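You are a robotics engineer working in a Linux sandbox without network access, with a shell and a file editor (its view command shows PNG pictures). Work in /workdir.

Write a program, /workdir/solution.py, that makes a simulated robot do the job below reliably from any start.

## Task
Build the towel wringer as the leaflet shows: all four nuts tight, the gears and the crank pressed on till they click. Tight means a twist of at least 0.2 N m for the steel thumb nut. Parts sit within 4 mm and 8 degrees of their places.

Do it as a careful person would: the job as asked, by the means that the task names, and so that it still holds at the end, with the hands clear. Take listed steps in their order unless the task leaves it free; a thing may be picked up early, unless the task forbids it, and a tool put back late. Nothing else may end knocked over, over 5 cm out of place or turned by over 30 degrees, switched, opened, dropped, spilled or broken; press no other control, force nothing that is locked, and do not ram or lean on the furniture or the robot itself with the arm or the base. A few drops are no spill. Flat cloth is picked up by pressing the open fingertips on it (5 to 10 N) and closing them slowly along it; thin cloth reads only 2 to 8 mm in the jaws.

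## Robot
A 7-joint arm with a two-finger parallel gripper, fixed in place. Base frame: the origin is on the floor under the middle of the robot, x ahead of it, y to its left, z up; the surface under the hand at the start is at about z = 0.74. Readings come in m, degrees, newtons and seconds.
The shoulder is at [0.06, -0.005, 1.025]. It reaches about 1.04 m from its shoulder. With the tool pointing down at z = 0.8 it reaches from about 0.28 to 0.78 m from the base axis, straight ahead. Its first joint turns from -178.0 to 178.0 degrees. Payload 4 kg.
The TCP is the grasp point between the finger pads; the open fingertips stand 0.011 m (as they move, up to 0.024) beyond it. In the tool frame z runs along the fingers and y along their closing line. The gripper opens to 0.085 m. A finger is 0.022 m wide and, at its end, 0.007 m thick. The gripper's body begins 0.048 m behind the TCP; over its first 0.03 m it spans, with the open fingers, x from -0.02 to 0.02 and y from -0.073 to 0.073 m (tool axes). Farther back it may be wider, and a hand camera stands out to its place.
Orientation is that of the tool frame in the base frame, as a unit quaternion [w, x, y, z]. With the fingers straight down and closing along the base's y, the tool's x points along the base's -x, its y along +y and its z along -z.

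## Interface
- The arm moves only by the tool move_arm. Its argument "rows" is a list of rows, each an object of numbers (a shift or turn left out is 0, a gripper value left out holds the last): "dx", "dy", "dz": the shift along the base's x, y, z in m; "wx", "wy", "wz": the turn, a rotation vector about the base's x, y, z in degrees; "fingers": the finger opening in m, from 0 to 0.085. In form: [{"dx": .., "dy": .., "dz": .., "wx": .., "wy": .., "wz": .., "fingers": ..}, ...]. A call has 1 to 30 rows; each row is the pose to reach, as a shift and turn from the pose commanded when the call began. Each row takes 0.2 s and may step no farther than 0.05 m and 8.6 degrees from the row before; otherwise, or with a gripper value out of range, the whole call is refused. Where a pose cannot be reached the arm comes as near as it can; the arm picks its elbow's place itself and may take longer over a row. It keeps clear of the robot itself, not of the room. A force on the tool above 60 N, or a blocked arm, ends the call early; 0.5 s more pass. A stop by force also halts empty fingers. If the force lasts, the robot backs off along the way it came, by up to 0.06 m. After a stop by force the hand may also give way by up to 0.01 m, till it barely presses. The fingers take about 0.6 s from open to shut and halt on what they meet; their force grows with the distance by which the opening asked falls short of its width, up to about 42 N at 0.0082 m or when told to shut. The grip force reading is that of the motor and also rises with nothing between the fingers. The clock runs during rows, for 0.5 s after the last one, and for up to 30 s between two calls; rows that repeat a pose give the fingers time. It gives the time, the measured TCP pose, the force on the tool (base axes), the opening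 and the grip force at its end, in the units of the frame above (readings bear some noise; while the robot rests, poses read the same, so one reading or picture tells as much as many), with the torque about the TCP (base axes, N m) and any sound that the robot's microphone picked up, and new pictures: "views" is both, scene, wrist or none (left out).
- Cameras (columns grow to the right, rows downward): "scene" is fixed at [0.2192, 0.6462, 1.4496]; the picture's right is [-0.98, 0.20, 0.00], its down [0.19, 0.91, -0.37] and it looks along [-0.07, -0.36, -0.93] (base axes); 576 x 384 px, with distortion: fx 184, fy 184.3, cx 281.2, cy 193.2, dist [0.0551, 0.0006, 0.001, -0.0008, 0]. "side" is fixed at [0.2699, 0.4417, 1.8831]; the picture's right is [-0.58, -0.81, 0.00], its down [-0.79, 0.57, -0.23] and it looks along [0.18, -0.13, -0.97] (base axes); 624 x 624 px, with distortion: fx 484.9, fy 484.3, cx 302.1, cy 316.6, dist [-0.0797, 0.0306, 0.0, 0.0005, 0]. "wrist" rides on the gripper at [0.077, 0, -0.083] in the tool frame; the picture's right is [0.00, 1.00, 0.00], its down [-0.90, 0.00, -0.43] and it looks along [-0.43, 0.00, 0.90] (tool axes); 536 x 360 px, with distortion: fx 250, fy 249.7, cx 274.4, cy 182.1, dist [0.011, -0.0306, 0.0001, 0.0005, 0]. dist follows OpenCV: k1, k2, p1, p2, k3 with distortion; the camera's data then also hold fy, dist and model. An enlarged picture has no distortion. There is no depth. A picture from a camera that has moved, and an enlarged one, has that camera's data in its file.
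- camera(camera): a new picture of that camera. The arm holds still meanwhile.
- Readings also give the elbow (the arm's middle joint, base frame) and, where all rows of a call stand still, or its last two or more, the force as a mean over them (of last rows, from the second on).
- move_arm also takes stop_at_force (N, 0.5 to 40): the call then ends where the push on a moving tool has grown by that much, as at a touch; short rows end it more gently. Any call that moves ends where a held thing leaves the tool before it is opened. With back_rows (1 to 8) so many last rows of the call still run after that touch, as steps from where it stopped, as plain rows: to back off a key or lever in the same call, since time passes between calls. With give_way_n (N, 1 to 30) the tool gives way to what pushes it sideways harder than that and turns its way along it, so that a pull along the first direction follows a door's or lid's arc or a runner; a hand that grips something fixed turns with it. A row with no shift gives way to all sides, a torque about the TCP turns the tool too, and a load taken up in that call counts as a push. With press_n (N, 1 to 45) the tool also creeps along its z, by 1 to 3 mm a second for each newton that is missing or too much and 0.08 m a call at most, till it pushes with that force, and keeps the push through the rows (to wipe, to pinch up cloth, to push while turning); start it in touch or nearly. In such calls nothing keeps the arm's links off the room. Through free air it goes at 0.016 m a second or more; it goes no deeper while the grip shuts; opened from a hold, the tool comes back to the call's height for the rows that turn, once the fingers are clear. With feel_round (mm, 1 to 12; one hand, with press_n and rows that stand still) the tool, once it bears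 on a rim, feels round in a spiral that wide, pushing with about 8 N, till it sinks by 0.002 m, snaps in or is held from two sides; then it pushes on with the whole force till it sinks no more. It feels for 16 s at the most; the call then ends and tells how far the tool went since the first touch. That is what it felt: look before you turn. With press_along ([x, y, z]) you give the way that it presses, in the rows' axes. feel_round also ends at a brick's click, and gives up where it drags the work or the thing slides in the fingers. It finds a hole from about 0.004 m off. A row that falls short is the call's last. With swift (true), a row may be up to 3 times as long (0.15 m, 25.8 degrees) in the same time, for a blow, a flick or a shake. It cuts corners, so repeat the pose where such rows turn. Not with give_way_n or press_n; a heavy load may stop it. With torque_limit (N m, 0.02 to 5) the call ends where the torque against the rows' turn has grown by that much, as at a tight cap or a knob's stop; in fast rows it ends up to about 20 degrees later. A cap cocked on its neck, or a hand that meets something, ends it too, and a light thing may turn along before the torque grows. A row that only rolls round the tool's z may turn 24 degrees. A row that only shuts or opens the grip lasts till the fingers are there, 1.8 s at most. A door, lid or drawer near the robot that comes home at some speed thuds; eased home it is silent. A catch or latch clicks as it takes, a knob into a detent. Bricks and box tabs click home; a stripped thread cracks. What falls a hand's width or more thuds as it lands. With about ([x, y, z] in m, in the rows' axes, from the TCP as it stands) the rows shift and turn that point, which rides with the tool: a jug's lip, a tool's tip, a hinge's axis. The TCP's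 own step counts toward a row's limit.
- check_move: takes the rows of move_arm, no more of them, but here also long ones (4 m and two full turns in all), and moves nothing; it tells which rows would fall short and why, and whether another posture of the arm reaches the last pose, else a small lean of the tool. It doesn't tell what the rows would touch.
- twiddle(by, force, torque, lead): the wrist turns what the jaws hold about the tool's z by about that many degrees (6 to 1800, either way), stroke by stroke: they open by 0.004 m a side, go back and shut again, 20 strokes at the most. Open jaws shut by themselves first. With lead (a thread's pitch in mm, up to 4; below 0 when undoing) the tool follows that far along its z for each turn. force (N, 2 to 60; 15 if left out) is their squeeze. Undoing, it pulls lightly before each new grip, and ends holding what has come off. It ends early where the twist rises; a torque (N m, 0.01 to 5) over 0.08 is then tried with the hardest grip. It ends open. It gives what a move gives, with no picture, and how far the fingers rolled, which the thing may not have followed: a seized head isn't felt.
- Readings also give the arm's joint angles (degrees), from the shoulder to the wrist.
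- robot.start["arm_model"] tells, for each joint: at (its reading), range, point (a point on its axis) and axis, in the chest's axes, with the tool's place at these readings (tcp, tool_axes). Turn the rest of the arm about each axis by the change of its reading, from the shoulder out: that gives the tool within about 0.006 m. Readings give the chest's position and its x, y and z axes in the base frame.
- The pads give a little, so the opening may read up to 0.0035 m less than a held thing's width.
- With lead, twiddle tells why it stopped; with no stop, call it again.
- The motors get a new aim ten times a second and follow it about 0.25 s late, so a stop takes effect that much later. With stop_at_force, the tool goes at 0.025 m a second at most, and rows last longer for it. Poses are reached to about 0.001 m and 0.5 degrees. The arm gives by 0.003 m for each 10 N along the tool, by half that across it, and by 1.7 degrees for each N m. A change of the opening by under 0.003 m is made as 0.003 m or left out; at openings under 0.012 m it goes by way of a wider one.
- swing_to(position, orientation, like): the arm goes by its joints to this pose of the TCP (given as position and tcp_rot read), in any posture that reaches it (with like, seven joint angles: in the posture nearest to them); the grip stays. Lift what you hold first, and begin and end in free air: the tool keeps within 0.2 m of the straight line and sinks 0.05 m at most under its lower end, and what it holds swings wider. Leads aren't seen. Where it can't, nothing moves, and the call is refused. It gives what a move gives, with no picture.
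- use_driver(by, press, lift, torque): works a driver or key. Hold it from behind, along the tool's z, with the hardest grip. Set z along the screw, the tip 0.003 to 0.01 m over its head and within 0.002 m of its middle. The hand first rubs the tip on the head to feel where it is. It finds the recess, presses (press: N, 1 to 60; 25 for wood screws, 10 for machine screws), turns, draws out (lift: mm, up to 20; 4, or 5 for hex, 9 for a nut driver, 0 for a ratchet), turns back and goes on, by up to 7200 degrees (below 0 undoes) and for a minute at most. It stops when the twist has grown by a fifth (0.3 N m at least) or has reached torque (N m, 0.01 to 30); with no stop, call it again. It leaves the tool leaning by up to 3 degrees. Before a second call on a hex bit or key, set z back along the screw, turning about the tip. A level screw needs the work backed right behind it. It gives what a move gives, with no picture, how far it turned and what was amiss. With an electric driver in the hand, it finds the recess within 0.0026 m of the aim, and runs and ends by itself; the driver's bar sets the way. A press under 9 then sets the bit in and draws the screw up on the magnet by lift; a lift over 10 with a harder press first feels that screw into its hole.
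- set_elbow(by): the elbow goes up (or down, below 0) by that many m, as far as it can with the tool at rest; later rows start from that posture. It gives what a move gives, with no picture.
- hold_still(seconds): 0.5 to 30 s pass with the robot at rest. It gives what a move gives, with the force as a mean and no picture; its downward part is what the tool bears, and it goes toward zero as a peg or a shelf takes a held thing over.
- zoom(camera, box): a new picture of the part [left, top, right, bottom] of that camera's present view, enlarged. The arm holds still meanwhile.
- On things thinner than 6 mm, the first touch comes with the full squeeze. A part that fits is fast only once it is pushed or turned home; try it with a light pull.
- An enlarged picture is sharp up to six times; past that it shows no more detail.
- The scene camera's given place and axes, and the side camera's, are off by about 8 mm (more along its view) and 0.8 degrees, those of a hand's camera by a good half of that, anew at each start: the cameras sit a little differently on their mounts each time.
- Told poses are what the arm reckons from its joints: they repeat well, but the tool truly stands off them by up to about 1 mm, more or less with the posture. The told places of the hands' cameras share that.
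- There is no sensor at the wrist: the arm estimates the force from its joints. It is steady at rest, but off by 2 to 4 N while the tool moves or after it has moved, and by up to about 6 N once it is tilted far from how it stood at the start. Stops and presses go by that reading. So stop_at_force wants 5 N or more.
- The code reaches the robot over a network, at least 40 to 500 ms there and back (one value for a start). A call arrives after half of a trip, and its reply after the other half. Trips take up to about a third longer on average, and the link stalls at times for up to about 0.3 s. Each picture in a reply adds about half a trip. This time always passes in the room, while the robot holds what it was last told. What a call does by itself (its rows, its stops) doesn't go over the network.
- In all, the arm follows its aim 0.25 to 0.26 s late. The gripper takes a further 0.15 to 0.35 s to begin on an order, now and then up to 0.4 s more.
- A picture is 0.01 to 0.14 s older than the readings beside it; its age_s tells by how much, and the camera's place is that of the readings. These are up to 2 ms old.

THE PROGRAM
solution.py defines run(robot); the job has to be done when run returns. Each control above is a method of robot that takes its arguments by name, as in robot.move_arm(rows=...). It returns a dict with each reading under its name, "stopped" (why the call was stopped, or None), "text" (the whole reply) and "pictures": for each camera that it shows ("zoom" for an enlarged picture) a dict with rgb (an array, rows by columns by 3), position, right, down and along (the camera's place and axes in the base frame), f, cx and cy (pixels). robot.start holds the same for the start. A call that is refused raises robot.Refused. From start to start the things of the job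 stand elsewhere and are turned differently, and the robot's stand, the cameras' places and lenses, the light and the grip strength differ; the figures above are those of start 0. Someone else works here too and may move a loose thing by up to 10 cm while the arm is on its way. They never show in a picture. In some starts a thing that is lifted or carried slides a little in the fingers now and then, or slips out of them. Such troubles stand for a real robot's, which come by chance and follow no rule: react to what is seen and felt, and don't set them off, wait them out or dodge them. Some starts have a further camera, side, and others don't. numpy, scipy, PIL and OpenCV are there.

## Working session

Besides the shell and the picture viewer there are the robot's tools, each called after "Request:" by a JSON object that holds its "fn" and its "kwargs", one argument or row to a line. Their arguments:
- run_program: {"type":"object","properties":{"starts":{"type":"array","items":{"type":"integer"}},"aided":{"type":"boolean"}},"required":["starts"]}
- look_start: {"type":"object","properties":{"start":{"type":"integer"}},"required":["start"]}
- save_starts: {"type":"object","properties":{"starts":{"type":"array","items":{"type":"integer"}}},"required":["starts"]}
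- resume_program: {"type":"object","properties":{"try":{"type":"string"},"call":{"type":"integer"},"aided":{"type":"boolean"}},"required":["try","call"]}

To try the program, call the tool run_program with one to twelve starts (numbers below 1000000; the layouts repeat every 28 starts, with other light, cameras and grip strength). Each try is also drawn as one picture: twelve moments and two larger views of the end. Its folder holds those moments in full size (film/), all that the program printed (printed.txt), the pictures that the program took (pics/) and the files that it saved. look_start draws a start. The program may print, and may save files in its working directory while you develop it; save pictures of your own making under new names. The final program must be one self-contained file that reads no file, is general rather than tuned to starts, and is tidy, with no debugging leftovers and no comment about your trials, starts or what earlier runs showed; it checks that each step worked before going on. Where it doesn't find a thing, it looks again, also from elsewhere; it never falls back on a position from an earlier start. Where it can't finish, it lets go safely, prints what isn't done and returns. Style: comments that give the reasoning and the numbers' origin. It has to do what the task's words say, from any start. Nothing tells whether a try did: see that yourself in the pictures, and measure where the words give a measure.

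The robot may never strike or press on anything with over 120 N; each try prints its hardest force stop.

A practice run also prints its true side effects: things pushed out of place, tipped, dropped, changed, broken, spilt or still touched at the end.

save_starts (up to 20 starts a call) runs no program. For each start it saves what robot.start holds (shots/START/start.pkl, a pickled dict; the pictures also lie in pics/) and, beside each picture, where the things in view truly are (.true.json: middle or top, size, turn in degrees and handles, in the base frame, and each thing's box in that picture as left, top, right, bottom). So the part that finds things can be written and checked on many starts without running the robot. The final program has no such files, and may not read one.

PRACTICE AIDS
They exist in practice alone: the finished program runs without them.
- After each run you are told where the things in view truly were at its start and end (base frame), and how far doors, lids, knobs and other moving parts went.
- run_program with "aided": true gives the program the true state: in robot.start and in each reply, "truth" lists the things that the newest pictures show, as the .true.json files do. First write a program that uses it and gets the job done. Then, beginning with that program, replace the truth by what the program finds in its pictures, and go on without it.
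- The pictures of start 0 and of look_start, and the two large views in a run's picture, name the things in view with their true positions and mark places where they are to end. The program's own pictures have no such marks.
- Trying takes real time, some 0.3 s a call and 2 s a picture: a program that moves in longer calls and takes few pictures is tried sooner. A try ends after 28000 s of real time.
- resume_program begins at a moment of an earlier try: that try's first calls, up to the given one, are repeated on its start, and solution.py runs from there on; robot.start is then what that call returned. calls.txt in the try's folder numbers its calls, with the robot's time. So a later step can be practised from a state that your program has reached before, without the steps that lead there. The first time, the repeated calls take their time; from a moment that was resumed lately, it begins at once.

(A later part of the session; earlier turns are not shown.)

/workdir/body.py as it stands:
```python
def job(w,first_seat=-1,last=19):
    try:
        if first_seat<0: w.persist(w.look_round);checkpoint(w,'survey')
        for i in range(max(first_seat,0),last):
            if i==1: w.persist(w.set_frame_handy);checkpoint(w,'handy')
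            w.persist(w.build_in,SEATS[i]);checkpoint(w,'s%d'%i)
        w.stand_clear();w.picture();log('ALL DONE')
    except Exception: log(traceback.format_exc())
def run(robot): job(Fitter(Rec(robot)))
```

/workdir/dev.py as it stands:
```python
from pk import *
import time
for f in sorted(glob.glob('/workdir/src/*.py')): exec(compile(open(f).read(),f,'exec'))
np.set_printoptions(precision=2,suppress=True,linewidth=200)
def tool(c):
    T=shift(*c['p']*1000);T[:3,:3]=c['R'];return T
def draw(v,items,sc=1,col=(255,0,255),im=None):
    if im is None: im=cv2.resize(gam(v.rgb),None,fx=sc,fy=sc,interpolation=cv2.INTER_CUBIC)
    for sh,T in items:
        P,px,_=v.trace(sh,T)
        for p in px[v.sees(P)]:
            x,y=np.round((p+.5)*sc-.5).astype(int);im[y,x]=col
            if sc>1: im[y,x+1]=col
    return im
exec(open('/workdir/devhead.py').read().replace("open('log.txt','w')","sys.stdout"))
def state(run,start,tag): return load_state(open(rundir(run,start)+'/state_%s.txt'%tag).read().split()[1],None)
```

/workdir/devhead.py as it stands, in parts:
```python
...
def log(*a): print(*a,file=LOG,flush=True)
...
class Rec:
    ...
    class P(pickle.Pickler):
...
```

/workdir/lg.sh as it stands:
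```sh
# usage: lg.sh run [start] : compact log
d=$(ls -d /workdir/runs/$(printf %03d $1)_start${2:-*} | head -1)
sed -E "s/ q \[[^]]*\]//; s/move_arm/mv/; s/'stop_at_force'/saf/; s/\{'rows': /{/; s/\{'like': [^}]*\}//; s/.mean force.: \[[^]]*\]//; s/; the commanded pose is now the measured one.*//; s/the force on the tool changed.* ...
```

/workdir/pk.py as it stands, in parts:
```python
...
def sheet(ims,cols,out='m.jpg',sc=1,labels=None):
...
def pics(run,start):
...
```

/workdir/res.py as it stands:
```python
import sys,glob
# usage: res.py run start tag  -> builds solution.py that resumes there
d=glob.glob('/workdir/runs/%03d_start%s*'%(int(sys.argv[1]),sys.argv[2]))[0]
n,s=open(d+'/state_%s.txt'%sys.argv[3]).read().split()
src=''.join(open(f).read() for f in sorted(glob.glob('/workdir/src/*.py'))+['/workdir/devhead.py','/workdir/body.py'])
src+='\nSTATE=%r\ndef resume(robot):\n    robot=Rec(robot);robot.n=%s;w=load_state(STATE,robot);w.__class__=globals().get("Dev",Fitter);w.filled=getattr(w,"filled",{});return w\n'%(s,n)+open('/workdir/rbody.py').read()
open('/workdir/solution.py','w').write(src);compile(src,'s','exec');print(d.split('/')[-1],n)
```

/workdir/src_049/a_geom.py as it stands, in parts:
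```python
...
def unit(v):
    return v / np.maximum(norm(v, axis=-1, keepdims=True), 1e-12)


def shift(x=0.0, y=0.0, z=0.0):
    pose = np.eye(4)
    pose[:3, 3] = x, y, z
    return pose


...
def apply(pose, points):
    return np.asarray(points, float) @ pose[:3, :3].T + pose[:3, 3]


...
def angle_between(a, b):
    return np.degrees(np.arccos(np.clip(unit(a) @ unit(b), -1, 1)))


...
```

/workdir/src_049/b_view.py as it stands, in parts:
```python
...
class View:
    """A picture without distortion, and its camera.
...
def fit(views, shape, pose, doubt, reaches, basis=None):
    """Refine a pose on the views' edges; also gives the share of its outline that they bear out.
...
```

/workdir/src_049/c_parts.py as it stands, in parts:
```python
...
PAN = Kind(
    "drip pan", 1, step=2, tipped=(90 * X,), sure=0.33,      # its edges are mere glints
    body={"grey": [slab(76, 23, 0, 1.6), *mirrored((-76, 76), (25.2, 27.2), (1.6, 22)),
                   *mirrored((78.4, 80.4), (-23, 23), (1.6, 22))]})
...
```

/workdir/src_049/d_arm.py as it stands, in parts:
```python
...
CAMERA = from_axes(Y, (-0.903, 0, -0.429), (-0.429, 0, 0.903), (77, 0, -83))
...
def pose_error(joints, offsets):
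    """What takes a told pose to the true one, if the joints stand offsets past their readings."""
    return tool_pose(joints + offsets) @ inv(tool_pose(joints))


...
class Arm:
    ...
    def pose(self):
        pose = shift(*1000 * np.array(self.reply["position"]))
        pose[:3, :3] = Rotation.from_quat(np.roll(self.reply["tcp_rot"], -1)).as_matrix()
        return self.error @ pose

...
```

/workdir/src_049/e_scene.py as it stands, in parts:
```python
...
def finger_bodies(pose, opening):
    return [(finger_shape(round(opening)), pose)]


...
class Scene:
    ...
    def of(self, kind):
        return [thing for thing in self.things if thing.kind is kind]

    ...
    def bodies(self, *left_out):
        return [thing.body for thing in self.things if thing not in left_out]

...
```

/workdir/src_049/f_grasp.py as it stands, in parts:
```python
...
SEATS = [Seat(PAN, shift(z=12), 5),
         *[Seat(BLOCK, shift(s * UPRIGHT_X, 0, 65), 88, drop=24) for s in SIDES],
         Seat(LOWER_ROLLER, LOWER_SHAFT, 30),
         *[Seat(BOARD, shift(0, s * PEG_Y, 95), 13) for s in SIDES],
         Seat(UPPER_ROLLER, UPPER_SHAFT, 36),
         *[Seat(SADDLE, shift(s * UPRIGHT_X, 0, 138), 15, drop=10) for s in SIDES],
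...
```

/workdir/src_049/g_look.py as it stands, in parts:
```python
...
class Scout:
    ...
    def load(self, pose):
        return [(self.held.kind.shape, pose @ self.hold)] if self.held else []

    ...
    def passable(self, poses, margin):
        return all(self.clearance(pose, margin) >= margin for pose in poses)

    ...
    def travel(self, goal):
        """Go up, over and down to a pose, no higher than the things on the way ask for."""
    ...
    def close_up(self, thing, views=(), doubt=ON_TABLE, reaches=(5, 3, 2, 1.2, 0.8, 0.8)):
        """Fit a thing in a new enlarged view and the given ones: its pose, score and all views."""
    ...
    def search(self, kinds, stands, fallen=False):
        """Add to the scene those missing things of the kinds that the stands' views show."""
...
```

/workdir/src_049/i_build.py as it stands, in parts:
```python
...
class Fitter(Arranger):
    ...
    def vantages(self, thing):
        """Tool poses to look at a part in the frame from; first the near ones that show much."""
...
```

View /workdir/m.jpg

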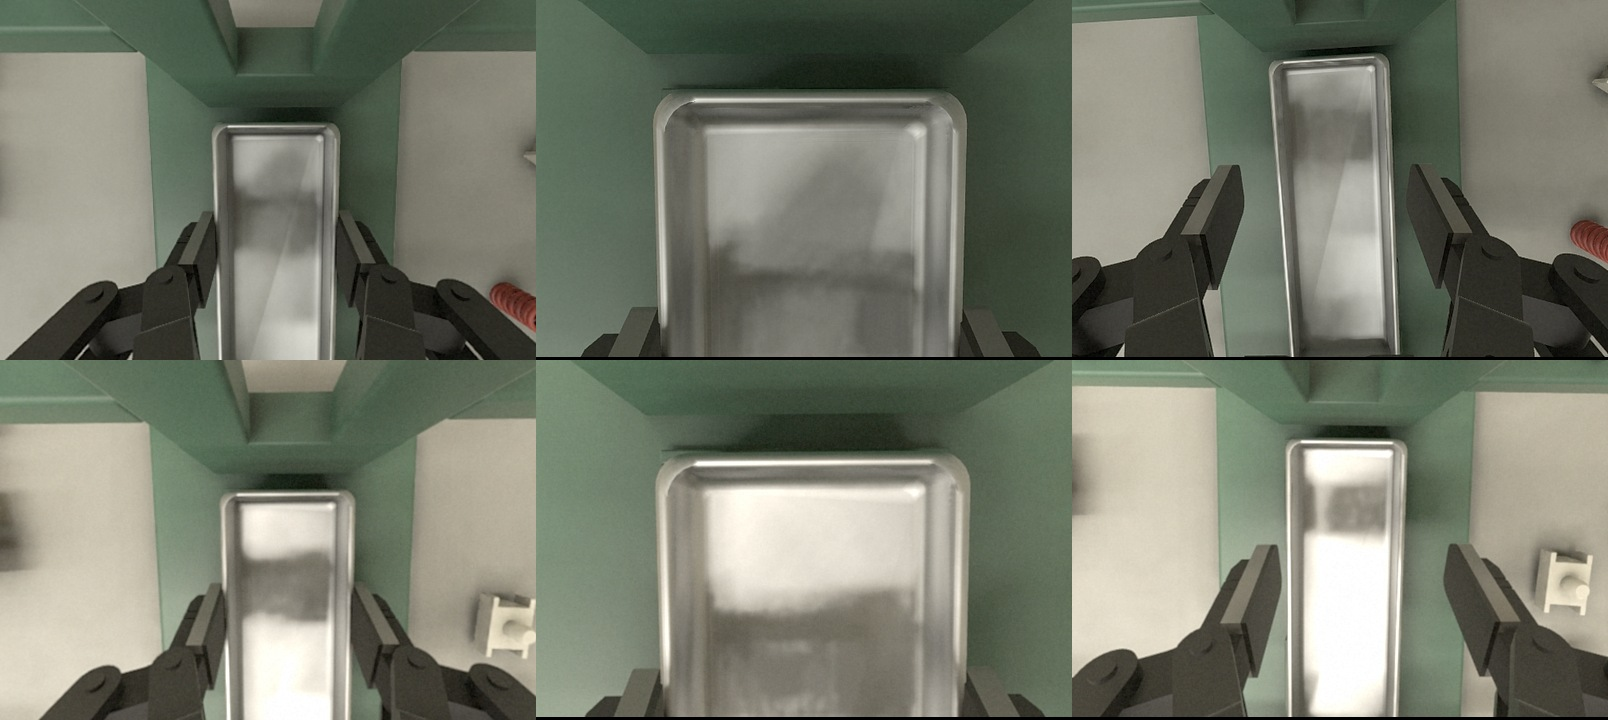

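```bash
cd /workdir && W=190 sh lg.sh 50 136 | sed -n '140,152p'; grep "close_up drip" runs/050_start136/log.txt; cat > t.py <<'E'
exec(open('dev.py').read())
ims=[]
st=136
w=state(50,st,'s0');P=pics(50,st);w0=state(50,st,'survey');pan=w0.scene.of(PAN)[0].pose
def V(i):
    c=P[i];c['rgb']=c['rgb'];v=View(c,w.white,w.mount,pose_error(c['q'],w.arm.offsets));v.hand=finger_bodies(pose_error(c['q'],w.arm.offsets)@tool(c),c['width']*1e3);return v
print(pan[:3,3])
for i in (51,52):
    v=V(i);ims.append(draw(v,[(PAN.shape,pan)],sc=2))
sheet(ims,1)
E
python t.py
```

```text
missing []
== checkpoint survey call 79 real 589
take drip pan 1.9 [420.26 153.42 751.04] [23.74 0. 28.21] [ 0.34 0. -0.94] 14.0 0
 #80 mv {1} t 190.3 [ 396.5 -331.3 1083.6] F [1.4, -0.4, -1.1] w 67.9 0.0 {}
route 1 343.45272613997906
 #81 swing_to t 198.4 [398.5 134.3 840.2] F [0.8, -3.0, 0.1] w 67.9 0.1 
 #82 mv {4, saf: 15} t 200.5 [420.4 149. 818.9] F [-0.2, -1.1, 1.0] w 67.9 0.1 
 #83 zoom pic 51
close_up drip pan [420.35 153.41 740.04] [ 0.09 -0.02 0. ] [-0. -0. 0.15] 0.47 0.99
 #84 mv {3, saf: 15} t 202.3 [419.3 141.7 801.5] F [-0.9, -1.0, 2.0] w 67.9 0.1 
 #85 mv {10, saf: 7} t 204.9 [417.8 129.7 768.1] F [-0.3, -1.5, 0.1] w 67.9 0.1 
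feel [ -1.08 -11.92 -32.89] left -0.3
 #86 zoom pic 52
close_up drip pan [420.26 153.42 740.04] [-0.79 -0.72 -0.  ] [-0.  -0.  -0.4] 0.45 0.98
close_up drip pan [420.35 153.41 740.04] [ 0.09 -0.02  0.  ] [-0.   -0.    0.15] 0.47 0.99
close_up drip pan [419.87 154.64 740.04] [-0.48  1.24 -0.  ] [-0.    0.    0.48] 0.40 1.00
close_up drip pan [618.55 219.74 753.47] [0.39 0.24 1.43] [-1.56  0.07 -0.45] 0.47 1.00
[420.26 153.42 740.04]
```

View /workdir/m.jpg

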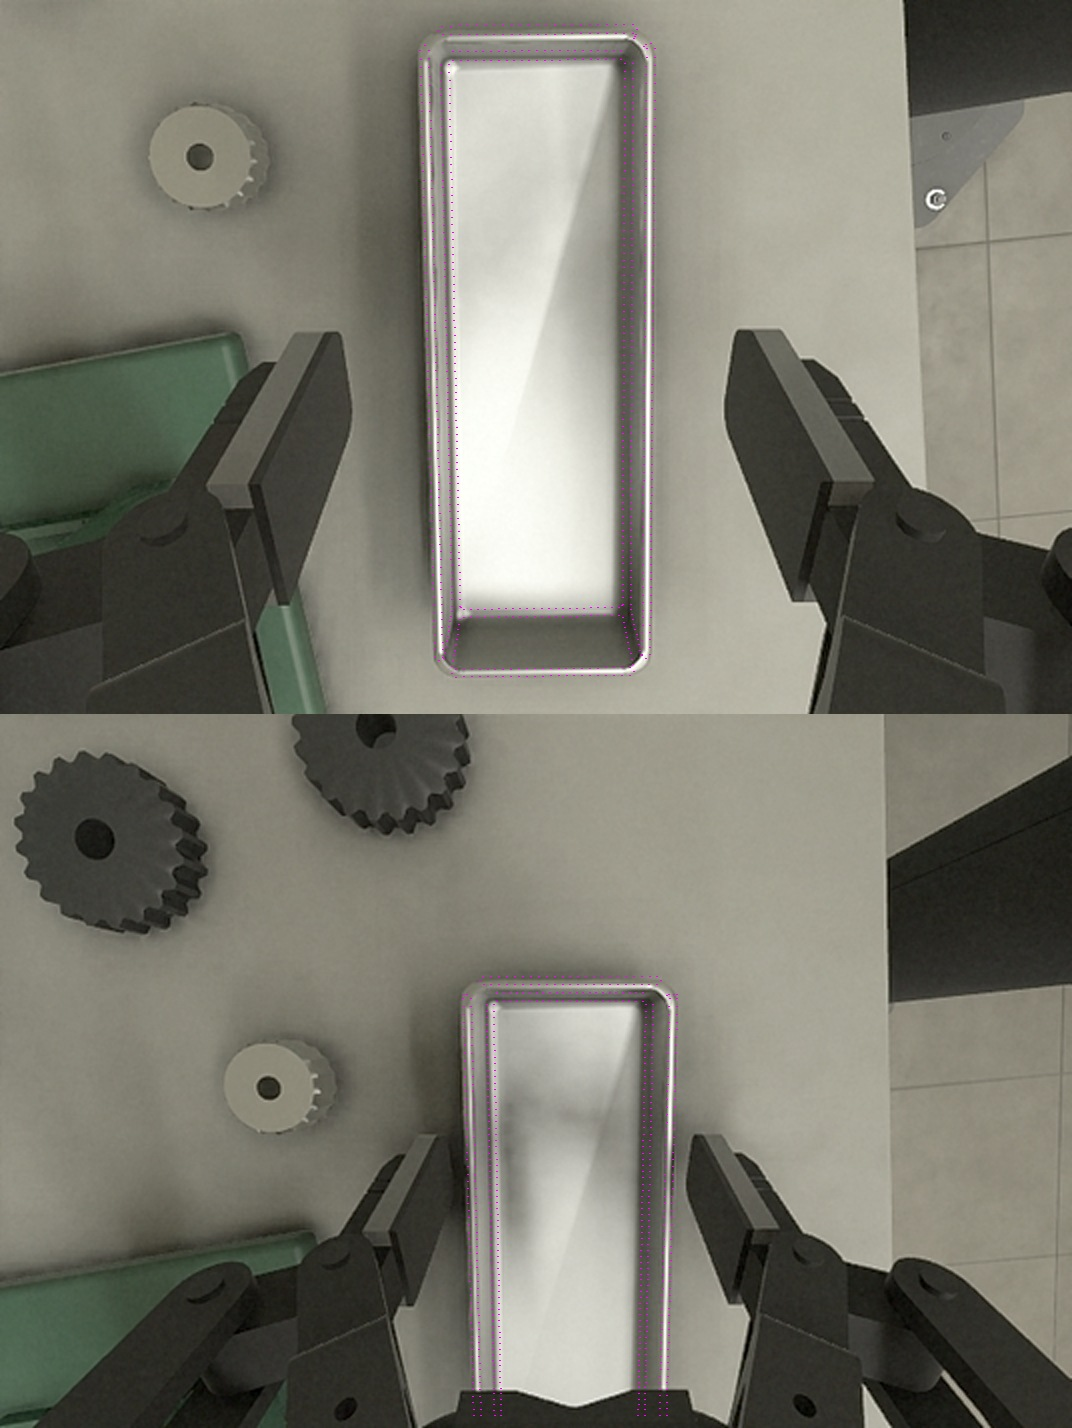

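```bash
cd /workdir && for k in "feed board" bridge "bearing block" "upper roller"; do echo $k $(grep -h "^gripped $k" runs/050_start*/log.txt | sed -E "s/gripped $k //" | awk '{printf "%.1f ",$1}'); done; cat > t.py <<'E'
exec(open('dev.py').read())
import re
for d in sorted(glob.glob('runs/04[89]_start*')+glob.glob('runs/050_start*')):
    L=open(d+'/log.txt').read().split('== checkpoint s0')[0].split('\n')
    r,st=int(d[5:8]),int(d.split('start')[1])
    if not os.path.exists(d+'/state_s0.txt'):continue
    k=max(i for i,l in enumerate(L) if l.startswith('frame ['))
    pic=int(L[k-2].split()[-1]);M=pickle.load(open(d+'/meta.pkl','rb'));R=M[pic]['R']
    ax=unit(R[:,0]*(1,1,0));ay=np.cross(Z,ax)
    P=[]
    for l in L[k+1:]:
        m=re.search(r' t [\d.]+ \[([^]]*)\] F \[([^]]*)\] w ([\d.]+)',l)
        if m:
            P.append(np.array(m.group(1).split(),float))
            if float(m.group(3))>60:break
    P=np.array(P)-P[0]
    print(r,st,'lean %.0f'%np.degrees(np.arcsin(R[2,0])),' '.join('(%.1f %.1f %.1f)'%(p@ax,p@ay,p[2]) for p in P[1:]), '|',L[k-1][5:48])
E
python t.py
```

```text
feed board 43.9 44.5 44.4 44.4 44.0 44.0 44.0 44.0 44.0 44.0 44.1 44.1 44.0 44.0 43.9 43.9 43.9 44.4 44.4 44.4 44.0 44.0 43.9 43.9
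bridge 32.0 32.0 32.0 31.8 32.1 31.9 32.0 31.9 31.9 32.0 32.0
bearing block 22.7 22.7 22.8 22.8 22.8 22.8 22.9 22.9 22.8 22.8 22.8 33.9 22.8 22.9 22.9 22.9 22.9 22.9 22.8 22.8 22.8 22.8 22.7 22.7 22.9 22.9
upper roller 43.9 43.9 44.0 44.0 44.0 44.1 44.0 43.9 43.9 43.9 44.0 43.9
48 152 lean 20 (-0.3 0.3 -3.5) (-0.2 0.4 -7.0) (-0.2 0.5 -7.1) (0.0 0.1 -9.3) | [ 0.9  0.2 -0.3] [-0.2  0.2  0. ] 0.46 [ 0.
48 153 lean 0 (0.4 -0.8 -3.3) (1.0 -0.7 -4.6) (3.4 0.9 -8.6) (3.6 0.9 -8.6) (3.6 0.9 -8.7) (3.6 0.9 -8.7) | [-0.  -0.3  0. ] [ 0.1 -0.2 -0.2] 0.44 [-0.
48 154 lean 20 (0.4 0.5 -4.5) (1.6 0.8 -4.6) (0.5 0.7 -8.6) (0.5 0.7 -8.7) (0.5 0.9 -8.7) (0.3 0.8 -8.7) | [-0.1  0.4  0. ] [-0.3  0.2 -0. ] 0.51 [-0.
48 155 lean 21 (-0.1 -0.1 -3.7) (-0.0 -0.4 -5.2) (0.1 -0.9 -7.2) (-0.1 -0.8 -8.1) (-0.2 -0.6 -8.3) | [-0.3  0.9  0.1] [-0.3 -0.3  0.1] 0.40 [-0.
48 156 lean 20 (-0.1 0.1 -4.5) (0.5 0.5 -4.5) (-0.2 0.4 -8.8) (0.2 0.4 -8.8) (0.3 0.5 -10.1) | [ 0.4 -0.  -0.2] [-0.1  0.2 -0. ] 0.53 [ 0.
48 157 lean 21 (0.2 0.2 -3.9) (0.3 -0.1 -8.4) (0.0 -0.2 -8.8) (0.7 0.4 -11.1) | [-1.   0.1  0.4] [-0.3  0.   0.2] 0.44 [-0.
48 158 lean 20 (0.9 -0.2 -7.4) (0.9 -0.1 -7.6) (0.8 -0.2 -7.7) | [ 0.7 -0.3 -0.2] [-0.2  0.6  0. ] 0.42 [-1.
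48 159 lean 20 (-0.2 -1.0 -7.4) (-0.0 -1.5 -7.5) (-0.0 -1.4 -7.5) | [ 0.1  0.3 -0. ] [-0.3  0.6  0.1] 0.44 [ 0.
48 161 lean 22 (0.1 -0.1 -6.2) (0.4 -0.4 -6.7) (-0.0 -0.4 -11.1) (0.2 -0.4 -12.2) | [ 0.5  0.5 -0.2] [-0.1  0.1 -0.1] 0.46 [ 0.
48 162 lean 20 (0.3 -0.4 -8.1) (0.2 -0.8 -8.1) (-0.2 -0.6 -8.2) | [ 0.   0.2 -0. ] [-0.1 -0.2  0.3] 0.41 [1.1
48 163 lean 20 (0.3 -0.3 -3.7) (-0.4 -0.5 -4.3) (-0.3 -0.4 -8.8) (-0.2 -0.3 -8.9) | [ 0.8  0.5 -0.3] [-0.2 -0.7  0.1] 0.47 [ 0.
49 160 lean 20 (-0.1 -1.2 -3.8) (0.7 -1.6 -3.8) (-2.8 0.1 -7.9) (-2.8 -0.2 -7.9) (-2.8 -0.3 -8.0) (-2.8 0.0 -8.3) | [-0.2  0.   0.1] [-0.3 -0.2 -0.1] 0.42 [ 0.
50 123 lean 20 (0.6 -0.1 -2.9) (1.1 0.3 -3.9) (2.0 -0.9 -5.5) (2.1 -0.9 -5.6) (2.1 -1.0 -5.7) | [ 0.2 -0.4 -0.1] [ 0.   0.4 -0. ] 0.48 [-0.
50 124 lean 20 (-0.5 0.3 -7.4) (-0.1 -0.3 -7.5) (-0.4 -0.2 -7.6) | [ 0.5  0.1 -0.2] [-0.2  0.2 -0.1] 0.49 [ 0.
50 125 lean 1 (0.8 0.1 -5.5) (1.1 0.2 -7.4) (1.0 0.4 -8.3) (1.0 0.6 -8.3) | [ 0.5 -0.1 -0. ] [-0.2  0.1  0.2] 0.45 [0.2
50 126 lean 20 (0.1 -0.7 -7.8) (0.3 -0.6 -8.0) (-0.0 -0.5 -8.1) | [ 0.6 -0.1 -0.2] [-0.3  0.2  0.1] 0.47 [ 0.
50 127 lean 23 (0.5 -0.6 -7.4) (0.6 -0.9 -9.5) (0.3 -0.8 -9.7) | [ 0.5 -0.1 -0.2] [0.1 0.1 0.1] 0.47 [-0.1  
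50 128 lean 20 (-0.0 0.1 -8.4) (-0.0 0.1 -8.5) (0.1 0.1 -10.2) | [-0.7 -0.   0.3] [-0.1  0.1  0.1] 0.48 [-0.
50 129 lean 21 (-0.4 -0.6 -7.5) (-0.4 -0.7 -7.6) (-0.7 -0.5 -7.7) | [ 0.1  0.6 -0.1] [-0.2 -0.6  0.1] 0.41 [ 0.
50 133 lean 20 (-0.3 0.1 -7.5) (-0.3 0.3 -7.6) (-0.3 0.6 -7.7) | [ 0.3  0.6 -0.1] [-0.4 -0.2  0.1] 0.44 [-0.
50 136 lean 20 (1.0 0.4 -4.8) (2.4 1.0 -5.1) (5.2 0.1 -7.1) (5.0 0.1 -7.2) (4.8 0.1 -7.3) (4.4 -0.0 -7.0) | [ 0.3  0.2 -0.1] [-0.3  0.2  0.1] 0.42 [-0.
50 137 lean 21 (-0.3 -0.3 -5.2) (0.1 0.8 -8.7) (0.1 -0.2 -8.7) (-0.1 -0.6 -8.7) (-0.3 -0.5 -8.8) | [-0.2  0.3  0.1] [-0.4 -0.6  0.1] 0.48 [ 0.
50 138 lean 20 (0.2 0.3 -8.1) (0.2 0.2 -8.6) (-0.0 0.2 -9.7) | [-1.1  0.4  0.4] [-0.4 -0.  -0. ] 0.44 [-1.
50 139 lean 20 (0.3 0.2 -8.2) (0.2 0.2 -8.2) (0.2 0.2 -8.3) | [ 0.3  0.  -0.1] [-0.2 -0.   0.2] 0.44 [1.2
```

```bash
cd /workdir && for d in runs/04[89]_start* runs/050_start*; do awk -v d=$d '/^take /{n=$2" "$3} /^  #/&&/ t /{t0=t; match($0,/ t [0-9.]+/); t=substr($0,RSTART+3,RLENGTH-3)} /^slid to/{s=$3} /feel_round/{l=$0; sub(/.* q \[[^]]*\]/,"",l); sub(/.mean force.: \[[^]]*\],/,"",l); getline; print substr(d,6),n,s,"->",$3,int(t-t0)"s",l}' $d/log.txt; done | sed 's/the tool went since the first touch//' | cut -c1-220
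```

```text
048_start152 spring 0.1 7.0 -> -2.8 6s  stopped in row 3: it sank and bears again, or is held from two sides; the commanded pose is now the measured one { '': [-0.0039, -0.0017, -0.0099], 'stopped in row 3': 'it sank and
048_start153 drip pan 3.0 -> -0.4 10s  stopped in row 3: it sank and bears again, or is held from two sides; the commanded pose is now the measured one { '': [0.0005, 0.0029, -0.004], 'stopped in row 3': 'it sank and bea
048_start153 gear 2.2 12.9 -> -1.0 4s  stopped in row 3: it sank and bears again, or is held from two sides; the commanded pose is now the measured one { '': [0.0014, 0.0139, 0.0011], 'heard': 'snap', 'stopped in row 3':
048_start153 crank 2.4 15.5 -> -0.6 5s  stopped in row 3: it sank and bears again, or is held from two sides; the commanded pose is now the measured one { '': [0.0012, 0.0162, 0.001], 'heard': 'snap', 'stopped in row 3':
048_start154 drip pan 2.9 -> -0.1 10s  stopped in row 3: it sank and bears again, or is held from two sides; the commanded pose is now the measured one { '': [-0.0013, 0.0002, -0.004], 'stopped in row 3': 'it sank and be
048_start154 gear 2.4 11.5 -> -1.7 2s  stopped in row 3: it sank and bears again, or is held from two sides; the commanded pose is now the measured one { '': [0.0128, -0.003, 0.0005], 'heard': 'snap', 'stopped in row 3':
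048_start155 gear 2.0 13.6 -> -0.4 5s  stopped in row 3: it sank and bears again, or is held from two sides; the commanded pose is now the measured one { '': [-0.0109, 0.0092, 0.0001], 'heard': 'snap', 'stopped in row 3'
048_start155 gear 2.5 10.2 -> 0.4 4s  stopped in row 3: it sank and bears again, or is held from two sides; the commanded pose is now the measured one { '': [-0.0063, 0.0076, -0.0013], 'heard': 'snap', 'stopped in row 3'
048_start156 drip pan 3.3 -> -0.6 13s  stopped in row 3: it sank and bears again, or is held from two sides; the commanded pose is now the measured one { '': [-0.0012, 0.0003, -0.0043], 'stopped in row 3': 'it sank and b
048_start156 gear 2.4 8.9 -> -0.1 2s  stopped in row 3: it sank and bears again, or is held from two sides; the commanded pose is now the measured one { '': [0.009, -0.0023, 0.0], 'heard': 'snap', 'stopped in row 3': 'it
048_start157 gear 2.4 12.3 -> -1.0 4s  stopped in row 3: it sank and bears again, or is held from two sides; the commanded pose is now the measured one { '': [0.001, 0.0138, 0.0002], 'heard': 'snap', 'stopped in row 3': 
048_start158 gear 2.5 9.2 -> -0.2 2s  stopped in row 3: it sank and bears again, or is held from two sides; the commanded pose is now the measured one { '': [0.0089, -0.0019, 0.0003], 'heard': 'snap', 'stopped in row 3':
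048_start158 crank 3.5 14.5 -> -0.3 2s  stopped in row 3: it sank and bears again, or is held from two sides; the commanded pose is now the measured one { '': [0.0008, 0.0002, 0.0003], 'heard': 'snap', 'stopped in row 3'
048_start161 gear 2.3 14.8 -> 0.1 5s  stopped in row 3: it sank and bears again, or is held from two sides; the commanded pose is now the measured one { '': [-0.0112, 0.0094, -0.0006], 'heard': 'snap', 'stopped in row 3'
048_start161 crank 1.9 15.2 -> -1.5 5s  stopped in row 3: it sank and bears again, or is held from two sides; the commanded pose is now the measured one { '': [-0.0127, 0.0107, 0.0006], 'heard': 'snap', 'stopped in row 3
048_start163 drip pan 3.5 -> -1.4 10s  stopped in row 3: it sank and bears again, or is held from two sides; the commanded pose is now the measured one { '': [-0.0005, 0.0, -0.0046], 'stopped in row 3': 'it sank and bear
048_start163 gear 2.6 14.7 -> 0.2 3s  stopped in row 3: it sank and bears again, or is held from two sides; the commanded pose is now the measured one { '': [-0.0013, 0.0142, -0.0003], 'heard': 'snap', 'stopped in row 3'
048_start163 gear 2.5 8.5 -> -1.2 7s  stopped in row 3: it sank and bears again, or is held from two sides; the commanded pose is now the measured one { '': [-0.0014, 0.0097, -0.0026], 'heard': 'snap', 'stopped in row 3'
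048_start163 crank 2.4 14.8 -> -1.6 4s  stopped in row 3: it sank and bears again, or is held from two sides; the commanded pose is now the measured one { '': [-0.0026, 0.0161, -0.0016], 'heard': 'snap', 'stopped in row 
049_start160 drip pan 3.9 -> 0.5 11s  stopped in row 3: it sank and bears again, or is held from two sides; the commanded pose is now the measured one { '': [0.0009, -0.0035, -0.0036], 'stopped in row 3': 'it sank and be
050_start123 drip pan 3.6 -> 1.7 17s   { '': [-0.0001, -0.0019, -0.0011]}
050_start124 gear 2.2 13.2 -> -1.4 7s  stopped in row 3: it sank and bears again, or is held from two sides; the commanded pose is now the measured one { '': [-0.0009, 0.0145, 0.0011], 'heard': 'snap', 'stopped in row 3'
050_start125 upper roller 2.0 -> 0.6 17s   { '': [0.0003, -0.0009, -0.0007]}
050_start125 upper roller 9.2 -> 3.6 7s  stopped in row 3: it sank and bears again, or is held from two sides; the commanded pose is now the measured one { '': [-0.0002, -0.0004, -0.0057], 'stopped in row 3': 'it sank an
050_start125 upper roller 2.4 -> 1.1 17s   { '': [0.0003, 0.001, -0.0006]}
050_start126 gear 2.4 12.6 -> -1.8 3s  stopped in row 3: it sank and bears again, or is held from two sides; the commanded pose is now the measured one { '': [0.0134, -0.0042, 0.0008], 'heard': 'snap', 'stopped in row 3'
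050_start128 gear 2.4 9.5 -> -0.6 6s  stopped in row 3: it sank and bears again, or is held from two sides; the commanded pose is now the measured one { '': [0.0093, -0.004, -0.0006], 'heard': 'snap', 'stopped in row 3':
050_start129 spring 0.1 7.0 -> -2.8 6s  stopped in row 3: it sank and bears again, or is held from two sides; the commanded pose is now the measured one { '': [-0.0037, 0.0006, -0.0098], 'stopped in row 3': 'it sank and 
050_start129 gear 2.4 12.2 -> -1.4 3s  stopped in row 3: it sank and bears again, or is held from two sides; the commanded pose is now the measured one { '': [0.0008, 0.0134, 0.0005], 'heard': 'snap', 'stopped in row 3':
050_start133 gear 2.3 13.2 -> 0.1 2s  stopped in row 3: it sank and bears again, or is held from two sides; the commanded pose is now the measured one { '': [-0.0009, 0.0004, -0.0001], 'heard': 'snap', 'stopped in row 3'
050_start136 drip pan 2.5 -> 0.1 17s   { '': [0.0023, -0.0008, -0.0018]}
050_start137 drip pan 2.5 -> 0.4 8s  stopped in row 3: it sank and bears again, or is held from two sides; the commanded pose is now the measured one { '': [-0.0009, 0.0005, -0.0036], 'stopped in row 3': 'it sank and bea
050_start137 gear 2.5 9.1 -> 0.1 2s  stopped in row 3: it sank and bears again, or is held from two sides; the commanded pose is now the measured one { '': [0.0005, 0.0008, -0.0004], 'heard': 'snap', 'stopped in row 3': 
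050_start138 gear 1.9 15.7 -> 1.2 5s  stopped in row 3: it sank and bears again, or is held from two sides; the commanded pose is now the measured one { '': [-0.0004, 0.0145, -0.0006], 'heard': 'snap', 'stopped in row 3'
050_start138 gear 2.7 9.8 -> 0.0 2s  stopped in row 3: it sank and bears again, or is held from two sides; the commanded pose is now the measured one { '': [0.0008, 0.0091, -0.0005], 'heard': 'snap', 'stopped in row 3': 
```

```bash
cd /workdir && cat > rbody.py <<'E'
def run(robot):
    w=resume(robot);w.arm.reply=robot.start;w.arm.aim=w.arm.pose
    thing=w.filled[SEATS[0]];views=[]
    for stand in w.vantages(thing):
        sight = thing.centre - apply(stand, CAMERA[:3, 3])
        if any(angle_between(sight, thing.centre - view.eye) < 25 for view in views): continue
        if stand is not w.arm.aim:
            if not w.passable([stand], 20): continue
            w.travel(stand)
        views+=w.close_up(thing, (), (1, 1, 2, 1, 1, 1), (3, 2, 1.2, 0.8, 0.8))[2]
        if len(views)==4:break
E
for s in 123 137 138 139 124 136; do python res.py 50 $s s0; done
```

```text
050_start123 108
050_start137 109
050_start138 108
050_start139 108
050_start124 114
050_start136 109
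```

Request:
{"fn": "resume_program", "kwargs": {
  "try": "050_start136",
  "call": 109
}}

```text
start 136: the program ran to its end; ended at 283 s after 7 calls; force stops 0; side effects: none; picture: runs/051_start136/film.png
truly, at the start (base frame, m): wringer frame middle [0.618, 0.221, 0.841], turned 4.0 degrees; drip pan middle [0.42, 0.155, 0.751], turned -95.0 degrees; bearing block middle [0.85, 0.017, 0.753], turned 79.0 degrees; pressure saddle middle [0.695, 0.06, 0.752], turned -30.0 degrees; coil spring middle [0.606, 0.074, 0.753], turned -156.0 degrees; bearing block middle [0.538, -0.069, 0.753], turned 95.0 degrees; pressure saddle middle [0.348, -0.065, 0.752], turned -136.0 degrees; coil spring middle [0.396, -0.13, 0.753], turned 4.0 degrees; lower roller middle [0.397, 0.559, 0.768], turned 173.0 degrees; upper roller middle [0.478, 0.557, 0.768], turned 172.0 degrees; feed board middle [0.644, 0.508, 0.762], turned -88.0 degrees; feed board middle [0.72, 0.51, 0.762], turned -88.0 degrees; bridge middle [0.643, -0.093, 0.762], turned -84.0 degrees; steel thumb nut middle [0.446, -0.275, 0.747], turned -123.0 degrees; steel thumb nut middle [0.502, -0.28, 0.747], turned -160.0 degrees; steel thumb nut middle [0.497, 0.096, 0.747], turned 179.0 degrees
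truly, at the end (base frame, m): wringer frame middle [0.618, 0.221, 0.841], turned 4.0 degrees; drip pan middle [0.622, 0.222, 0.766], turned 4.0 degrees; bearing block middle [0.85, 0.017, 0.753], turned 79.0 degrees; pressure saddle middle [0.695, 0.06, 0.752], turned -30.0 degrees; coil spring middle [0.606, 0.074, 0.753], turned -156.0 degrees; bearing block middle [0.538, -0.069, 0.753], turned 95.0 degrees; pressure saddle middle [0.348, -0.065, 0.752], turned -136.0 degrees; coil spring middle [0.396, -0.13, 0.753], turned 4.0 degrees; lower roller middle [0.397, 0.559, 0.768], turned 173.0 degrees; upper roller middle [0.478, 0.557, 0.768], turned 172.0 degrees; feed board middle [0.644, 0.508, 0.762], turned -88.0 degrees; feed board middle [0.72, 0.51, 0.762], turned -88.0 degrees; bridge middle [0.643, -0.093, 0.762], turned -84.0 degrees; steel thumb nut middle [0.446, -0.275, 0.747], turned -123.0 degrees; steel thumb nut middle [0.502, -0.28, 0.747], turned -160.0 degrees; steel thumb nut middle [0.497, 0.096, 0.747], turned 179.0 degrees
```

```bash
cd /workdir && python res.py 50 123 s0
```

```text
050_start123 108
```

Request:
{"fn": "resume_program", "kwargs": {
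  "try": "050_start123",
  "call": 108
}}

```text
start 123: the program ran to its end; ended at 339 s after 10 calls; force stops 0; side effects: none; picture: runs/052_start123/film.png
truly, at the start (base frame, m): wringer frame middle [0.594, 0.223, 0.841], turned -1.0 degrees; drip pan middle [0.376, 0.211, 0.751], turned 71.0 degrees; bearing block middle [0.553, -0.177, 0.753], turned -162.0 degrees; pressure saddle middle [0.352, -0.073, 0.752], turned 98.0 degrees; coil spring middle [0.546, 0.091, 0.753], turned 61.0 degrees; bearing block middle [0.712, 0.028, 0.753], turned 55.0 degrees; pressure saddle middle [0.598, 0.099, 0.752], turned 85.0 degrees; coil spring middle [0.369, -0.007, 0.753], turned 28.0 degrees; lower roller middle [0.418, 0.458, 0.768], turned 174.0 degrees; upper roller middle [0.499, 0.458, 0.768], turned 173.0 degrees; feed board middle [0.646, 0.488, 0.762], turned -87.0 degrees; feed board middle [0.722, 0.492, 0.762], turned -87.0 degrees; bridge middle [0.694, -0.135, 0.762], turned -81.0 degrees; steel thumb nut middle [0.359, 0.067, 0.747], turned 43.0 degrees; steel thumb nut middle [0.794, -0.244, 0.747], turned 144.0 degrees; steel thumb nut middle [0.399, -0.278, 0.747], turned 162.0 degrees
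truly, at the end (base frame, m): wringer frame middle [0.594, 0.223, 0.841], turned -1.0 degrees; drip pan middle [0.597, 0.222, 0.766], turned 179.0 degrees; bearing block middle [0.553, -0.177, 0.753], turned -162.0 degrees; pressure saddle middle [0.352, -0.073, 0.752], turned 98.0 degrees; coil spring middle [0.546, 0.091, 0.753], turned 61.0 degrees; bearing block middle [0.712, 0.028, 0.753], turned 55.0 degrees; pressure saddle middle [0.598, 0.099, 0.752], turned 85.0 degrees; coil spring middle [0.369, -0.007, 0.753], turned 28.0 degrees; lower roller middle [0.418, 0.458, 0.768], turned 174.0 degrees; upper roller middle [0.499, 0.458, 0.768], turned 173.0 degrees; feed board middle [0.646, 0.488, 0.762], turned -87.0 degrees; feed board middle [0.722, 0.492, 0.762], turned -87.0 degrees; bridge middle [0.694, -0.135, 0.762], turned -81.0 degrees; steel thumb nut middle [0.359, 0.067, 0.747], turned 43.0 degrees; steel thumb nut middle [0.794, -0.244, 0.747], turned 144.0 degrees; steel thumb nut middle [0.399, -0.278, 0.747], turned 162.0 degrees
```

```bash
cd /workdir && grep -h close_up runs/05[12]_*/log.txt; python res.py 50 137 s0
```

```text
close_up drip pan [618.71 219.8  753.41] [0.56 0.29 1.37] [-1.54  0.07 -0.5 ] 0.47 0.99
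close_up drip pan [619.4  218.91 751.06] [ 1.25 -0.6  -0.98] [-1.03 -1.15 -0.43] 0.52 0.81
close_up drip pan [619.57 220.12 755.05] [1.41 0.61 3.01] [-0.95 -1.24  0.61] 0.50 0.84
close_up drip pan [618.53 221.   753.87] [0.38 1.5  1.83] [ 0.25 -0.93  1.04] 0.44 0.83
close_up drip pan [594.7  221.88 754.33] [-0.15 -1.21  2.3 ] [-1.48 -1.42 -0.04] 0.59 0.96
close_up drip pan [596.31 222.07 753.82] [ 1.46 -1.02  1.79] [-0.38 -0.96  0.52] 0.63 0.88
close_up drip pan [596.33 222.31 754.22] [ 1.48 -0.78  2.19] [-0.27 -1.13 -0.51] 0.54 0.80
close_up drip pan [595.49 223.68 752.99] [0.64 0.59 0.96] [ 0.45 -0.76  1.  ] 0.50 0.83
050_start137 109
```

Request:
{"fn": "resume_program", "kwargs": {
  "try": "050_start137",
  "call": 109
}}

```text
start 137: the program ran to its end; ended at 299 s after 12 calls; force stops 0; side effects: none; picture: runs/053_start137/film.png
truly, at the start (base frame, m): wringer frame middle [0.573, 0.187, 0.841], turned -91.0 degrees; drip pan middle [0.4, 0.236, 0.751], turned -108.0 degrees; bearing block middle [0.477, -0.14, 0.753], turned -39.0 degrees; pressure saddle middle [0.431, 0.051, 0.752], turned -115.0 degrees; coil spring middle [0.739, -0.053, 0.753], turned -159.0 degrees; bearing block middle [0.73, 0.205, 0.753], turned 110.0 degrees; pressure saddle middle [0.396, -0.109, 0.752], turned 29.0 degrees; coil spring middle [0.514, 0.019, 0.753], turned -81.0 degrees; lower roller middle [0.369, 0.507, 0.768], turned -174.0 degrees; upper roller middle [0.448, 0.524, 0.768], turned -174.0 degrees; feed board middle [0.639, 0.511, 0.762], turned -57.0 degrees; feed board middle [0.703, 0.553, 0.762], turned -57.0 degrees; bridge middle [0.636, -0.077, 0.762], turned -92.0 degrees; steel thumb nut middle [0.712, 0.05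, 0.747], turned 84.0 degrees; steel thumb nut middle [0.672, -0.291, 0.747], turned 163.0 degrees; steel thumb nut middle [0.736, -0.105, 0.747], turned -4.0 degrees
truly, at the end (base frame, m): wringer frame middle [0.573, 0.187, 0.841], turned -91.0 degrees; drip pan middle [0.574, 0.188, 0.763], turned 89.0 degrees; bearing block middle [0.477, -0.14, 0.753], turned -39.0 degrees; pressure saddle middle [0.431, 0.051, 0.752], turned -115.0 degrees; coil spring middle [0.739, -0.053, 0.753], turned -159.0 degrees; bearing block middle [0.73, 0.205, 0.753], turned 110.0 degrees; pressure saddle middle [0.396, -0.109, 0.752], turned 29.0 degrees; coil spring middle [0.514, 0.019, 0.753], turned -81.0 degrees; lower roller middle [0.369, 0.507, 0.768], turned -174.0 degrees; upper roller middle [0.448, 0.524, 0.768], turned -174.0 degrees; feed board middle [0.639, 0.511, 0.762], turned -57.0 degrees; feed board middle [0.703, 0.553, 0.762], turned -57.0 degrees; bridge middle [0.636, -0.077, 0.762], turned -92.0 degrees; steel thumb nut middle [0.712, 0.05, 0.747], turned 84.0 degrees; steel thumb nut middle [0.672, -0.291, 0.747], turned 163.0 degrees; steel thumb nut middle [0.736, -0.105, 0.747], turned -4.0 degrees
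```

```bash
cd /workdir && python res.py 50 124 s0
```

```text
050_start124 114
```

Request:
{"fn": "resume_program", "kwargs": {
  "try": "050_start124",
  "call": 114
}}

```text
start 124: the program ran to its end; ended at 354 s after 12 calls; force stops 0; side effects: none; picture: runs/054_start124/film.png
truly, at the start (base frame, m): wringer frame middle [0.335, 0.549, 0.841], turned -130.0 degrees; drip pan middle [0.168, 0.448, 0.751], turned -36.0 degrees; bearing block middle [0.476, 0.28, 0.753], turned 87.0 degrees; pressure saddle middle [0.427, 0.377, 0.752], turned 53.0 degrees; coil spring middle [0.492, 0.428, 0.753], turned 28.0 degrees; bearing block middle [0.522, 0.132, 0.753], turned -43.0 degrees; pressure saddle middle [0.443, 0.172, 0.752], turned 177.0 degrees; coil spring middle [0.256, 0.361, 0.753], turned 36.0 degrees; lower roller middle [0.009, 0.657, 0.768], turned -130.0 degrees; upper roller middle [0.054, 0.724, 0.768], turned -131.0 degrees; feed board middle [0.153, 0.817, 0.762], turned -38.0 degrees; feed board middle [0.2, 0.877, 0.762], turned -38.0 degrees; bridge middle [0.618, 0.408, 0.762], turned -46.0 degrees; steel thumb nut middle [0.728, 0.41, 0.747], turned 20.0 degrees; steel thumb nut middle [0.295, 0.335, 0.747], turned 119.0 degrees; steel thumb nut middle [0.399, 0.306, 0.747], turned -97.0 degrees
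truly, at the end (base frame, m): wringer frame middle [0.335, 0.549, 0.841], turned -130.0 degrees; drip pan middle [0.336, 0.549, 0.763], turned -130.0 degrees; bearing block middle [0.476, 0.28, 0.753], turned 87.0 degrees; pressure saddle middle [0.427, 0.377, 0.752], turned 53.0 degrees; coil spring middle [0.492, 0.428, 0.753], turned 28.0 degrees; bearing block middle [0.522, 0.132, 0.753], turned -43.0 degrees; pressure saddle middle [0.443, 0.172, 0.752], turned 177.0 degrees; coil spring middle [0.256, 0.361, 0.753], turned 36.0 degrees; lower roller middle [0.009, 0.657, 0.768], turned -130.0 degrees; upper roller middle [0.054, 0.724, 0.768], turned -131.0 degrees; feed board middle [0.153, 0.817, 0.762], turned -38.0 degrees; feed board middle [0.2, 0.877, 0.762], turned -38.0 degrees; bridge middle [0.618, 0.408, 0.762], turned -46.0 degrees; steel thumb nut middle [0.728, 0.41, 0.747], turned 20.0 degrees; steel thumb nut middle [0.295, 0.335, 0.747], turned 119.0 degrees; steel thumb nut middle [0.399, 0.306, 0.747], turned -97.0 degrees
```

```bash
cd /workdir && grep -h close_up runs/05[34]_*/log.txt; cat > t.py <<'E'
exec(open('dev.py').read())
ims=[];SETS={}
for r,st in ((51,136),(52,123),(53,137),(54,124)):
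    w=state(50,st,'s0');P=pics(r,st);pan=w.scene.of(PAN)[0]
    def V(i):
        c=P[i];c['rgb']=c['rgb'];v=View(c,w.white,w.mount,pose_error(c['q'],w.arm.offsets));v.hand=finger_bodies(pose_error(c['q'],w.arm.offsets)@tool(c),c['width']*1e3);v.blockers=w.scene.bodies(pan);return v
    vs=[V(i) for i in range(4)];SETS[st]=(vs,pan.pose)
    true={136:shift(4,.5,3),123:shift(3,-1,3)}.get(st,shift())@pan.pose
    if st in(123,137): ims+=[draw(v,[(PAN.shape,true)],sc=2) for v in vs[1:3]]
    for n in (2,3,4):
        out=[]
        for up in (0,1.5,3,4.5):
            p,s=max((fit(vs[:n],PAN.shape,pan.pose@shift(dx,dy,up),(1,1,.01,.01,.01,1),(2,1.2,.8)) for dx in (-3,0,3) for dy in (-2,0,2)),key=second)
            out.append('%.2f %s'%(s,(p-pan.pose)[:2,3].round(1)))
        p,s=fit(vs[:n],PAN.shape,pan.pose,(3,3,3,.5,1,1),(5,3,2,1.2,.8))
        print(st,n,out,(p-pan.pose)[:3,3].round(1),'%.2f'%s)
sheet(ims,2,sc=.85)
E
python t.py
```

```text
close_up drip pan [573.95 186.31 753.24] [ 0.93 -0.47  0.99] [ 0.13 -0.72  0.07] 0.56 0.98
close_up drip pan [572.93 186.24 751.51] [-0.09 -0.55 -0.73] [0.01 1.05 0.07] 0.63 0.94
close_up drip pan [573.72 186.51 751.49] [ 0.7  -0.28 -0.76] [-0.14 -1.23  0.18] 0.64 0.81
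close_up drip pan [572.8  186.13 753.  ] [-0.22 -0.66  0.76] [0.01 0.18 0.06] 0.53 0.85
close_up drip pan [334.7  548.34 752.22] [-0.36 -0.16  0.19] [-0.04 -0.02  0.01] 0.47 0.81
close_up drip pan [334.15 548.48 751.85] [-0.91 -0.03 -0.18] [ 0.33  0.72 -0.15] 0.71 0.98
close_up drip pan [335.32 548.31 751.41] [ 0.26 -0.19 -0.63] [-0.58 -0.44 -0.33] 0.51 0.89
close_up drip pan [334.63 549.06 750.42] [-0.44  0.56 -1.61] [-0.39 -0.33  0.16] 0.62 0.85
136 2 ['0.43 [3.5 0.6]', '0.41 [3.6 1.6]', '0.41 [3.6 1.3]', '0.39 [3.1 1. ]'] [3.9 1.4 1.8] 0.49
136 3 ['0.41 [3.1 1.6]', '0.40 [4.  0.2]', '0.44 [4.  1.5]', '0.41 [3.3 1. ]'] [3.7 1.5 2.1] 0.52
136 4 ['0.38 [3.6 1.7]', '0.40 [4.1 1.8]', '0.42 [4.1 1.5]', '0.38 [3.4 0.9]'] [3.7 1.5 2. ] 0.51
123 2 ['0.49 [ 2.9 -0.3]', '0.51 [ 3.2 -0.8]', '0.48 [ 1.4 -1.4]', '0.47 [ 2.8 -1.4]'] [ 1.6 -1.   1.8] 0.56
123 3 ['0.45 [ 2.8 -0.5]', '0.46 [ 1.7 -0.7]', '0.44 [ 1.5 -1.1]', '0.41 [ 2.8 -1.4]'] [ 1.5 -1.   1.9] 0.55
123 4 ['0.42 [ 2.8 -0.4]', '0.45 [ 1.8 -0.7]', '0.43 [ 1.6 -1.3]', '0.38 [ 2.7 -1.4]'] [ 1.4 -1.   1.9] 0.53
137 2 ['0.49 [ 0.4 -0.5]', '0.47 [-1.6 -0.1]', '0.47 [-1.6  2.5]', '0.47 [-1.9 -0.4]'] [ 0.  -0.6 -1. ] 0.54
137 3 ['0.48 [ 0.4 -0.4]', '0.40 [0.8 0. ]', '0.38 [1.1 0.2]', '0.37 [-1.9 -0.3]'] [ 1.  -0.5 -0.4] 0.54
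137 4 ['0.49 [ 0.5 -0.5]', '0.41 [ 0.9 -0. ]', '0.38 [-1.7  2.6]', '0.37 [-1.8  3. ]'] [ 1.1 -0.5  0.1] 0.49
124 2 ['0.57 [-0.8 -0.1]', '0.52 [-1.4 -0.4]', '0.43 [-2.  -0.5]', '0.41 [-2.6 -0.5]'] [-0.9  0.1  0.2] 0.59
124 3 ['0.54 [-0.8  0. ]', '0.50 [-1.4 -0.3]', '0.40 [-2.  -0.5]', '0.34 [ 0.6 -3.3]'] [-0.7  0.  -0.2] 0.55
124 4 ['0.53 [-0.7 -0. ]', '0.45 [-1.3 -0.4]', '0.35 [-2.  -0.5]', '0.33 [ 0.3 -3.1]'] [ 0.6  1.3 -0.2] 0.53
```

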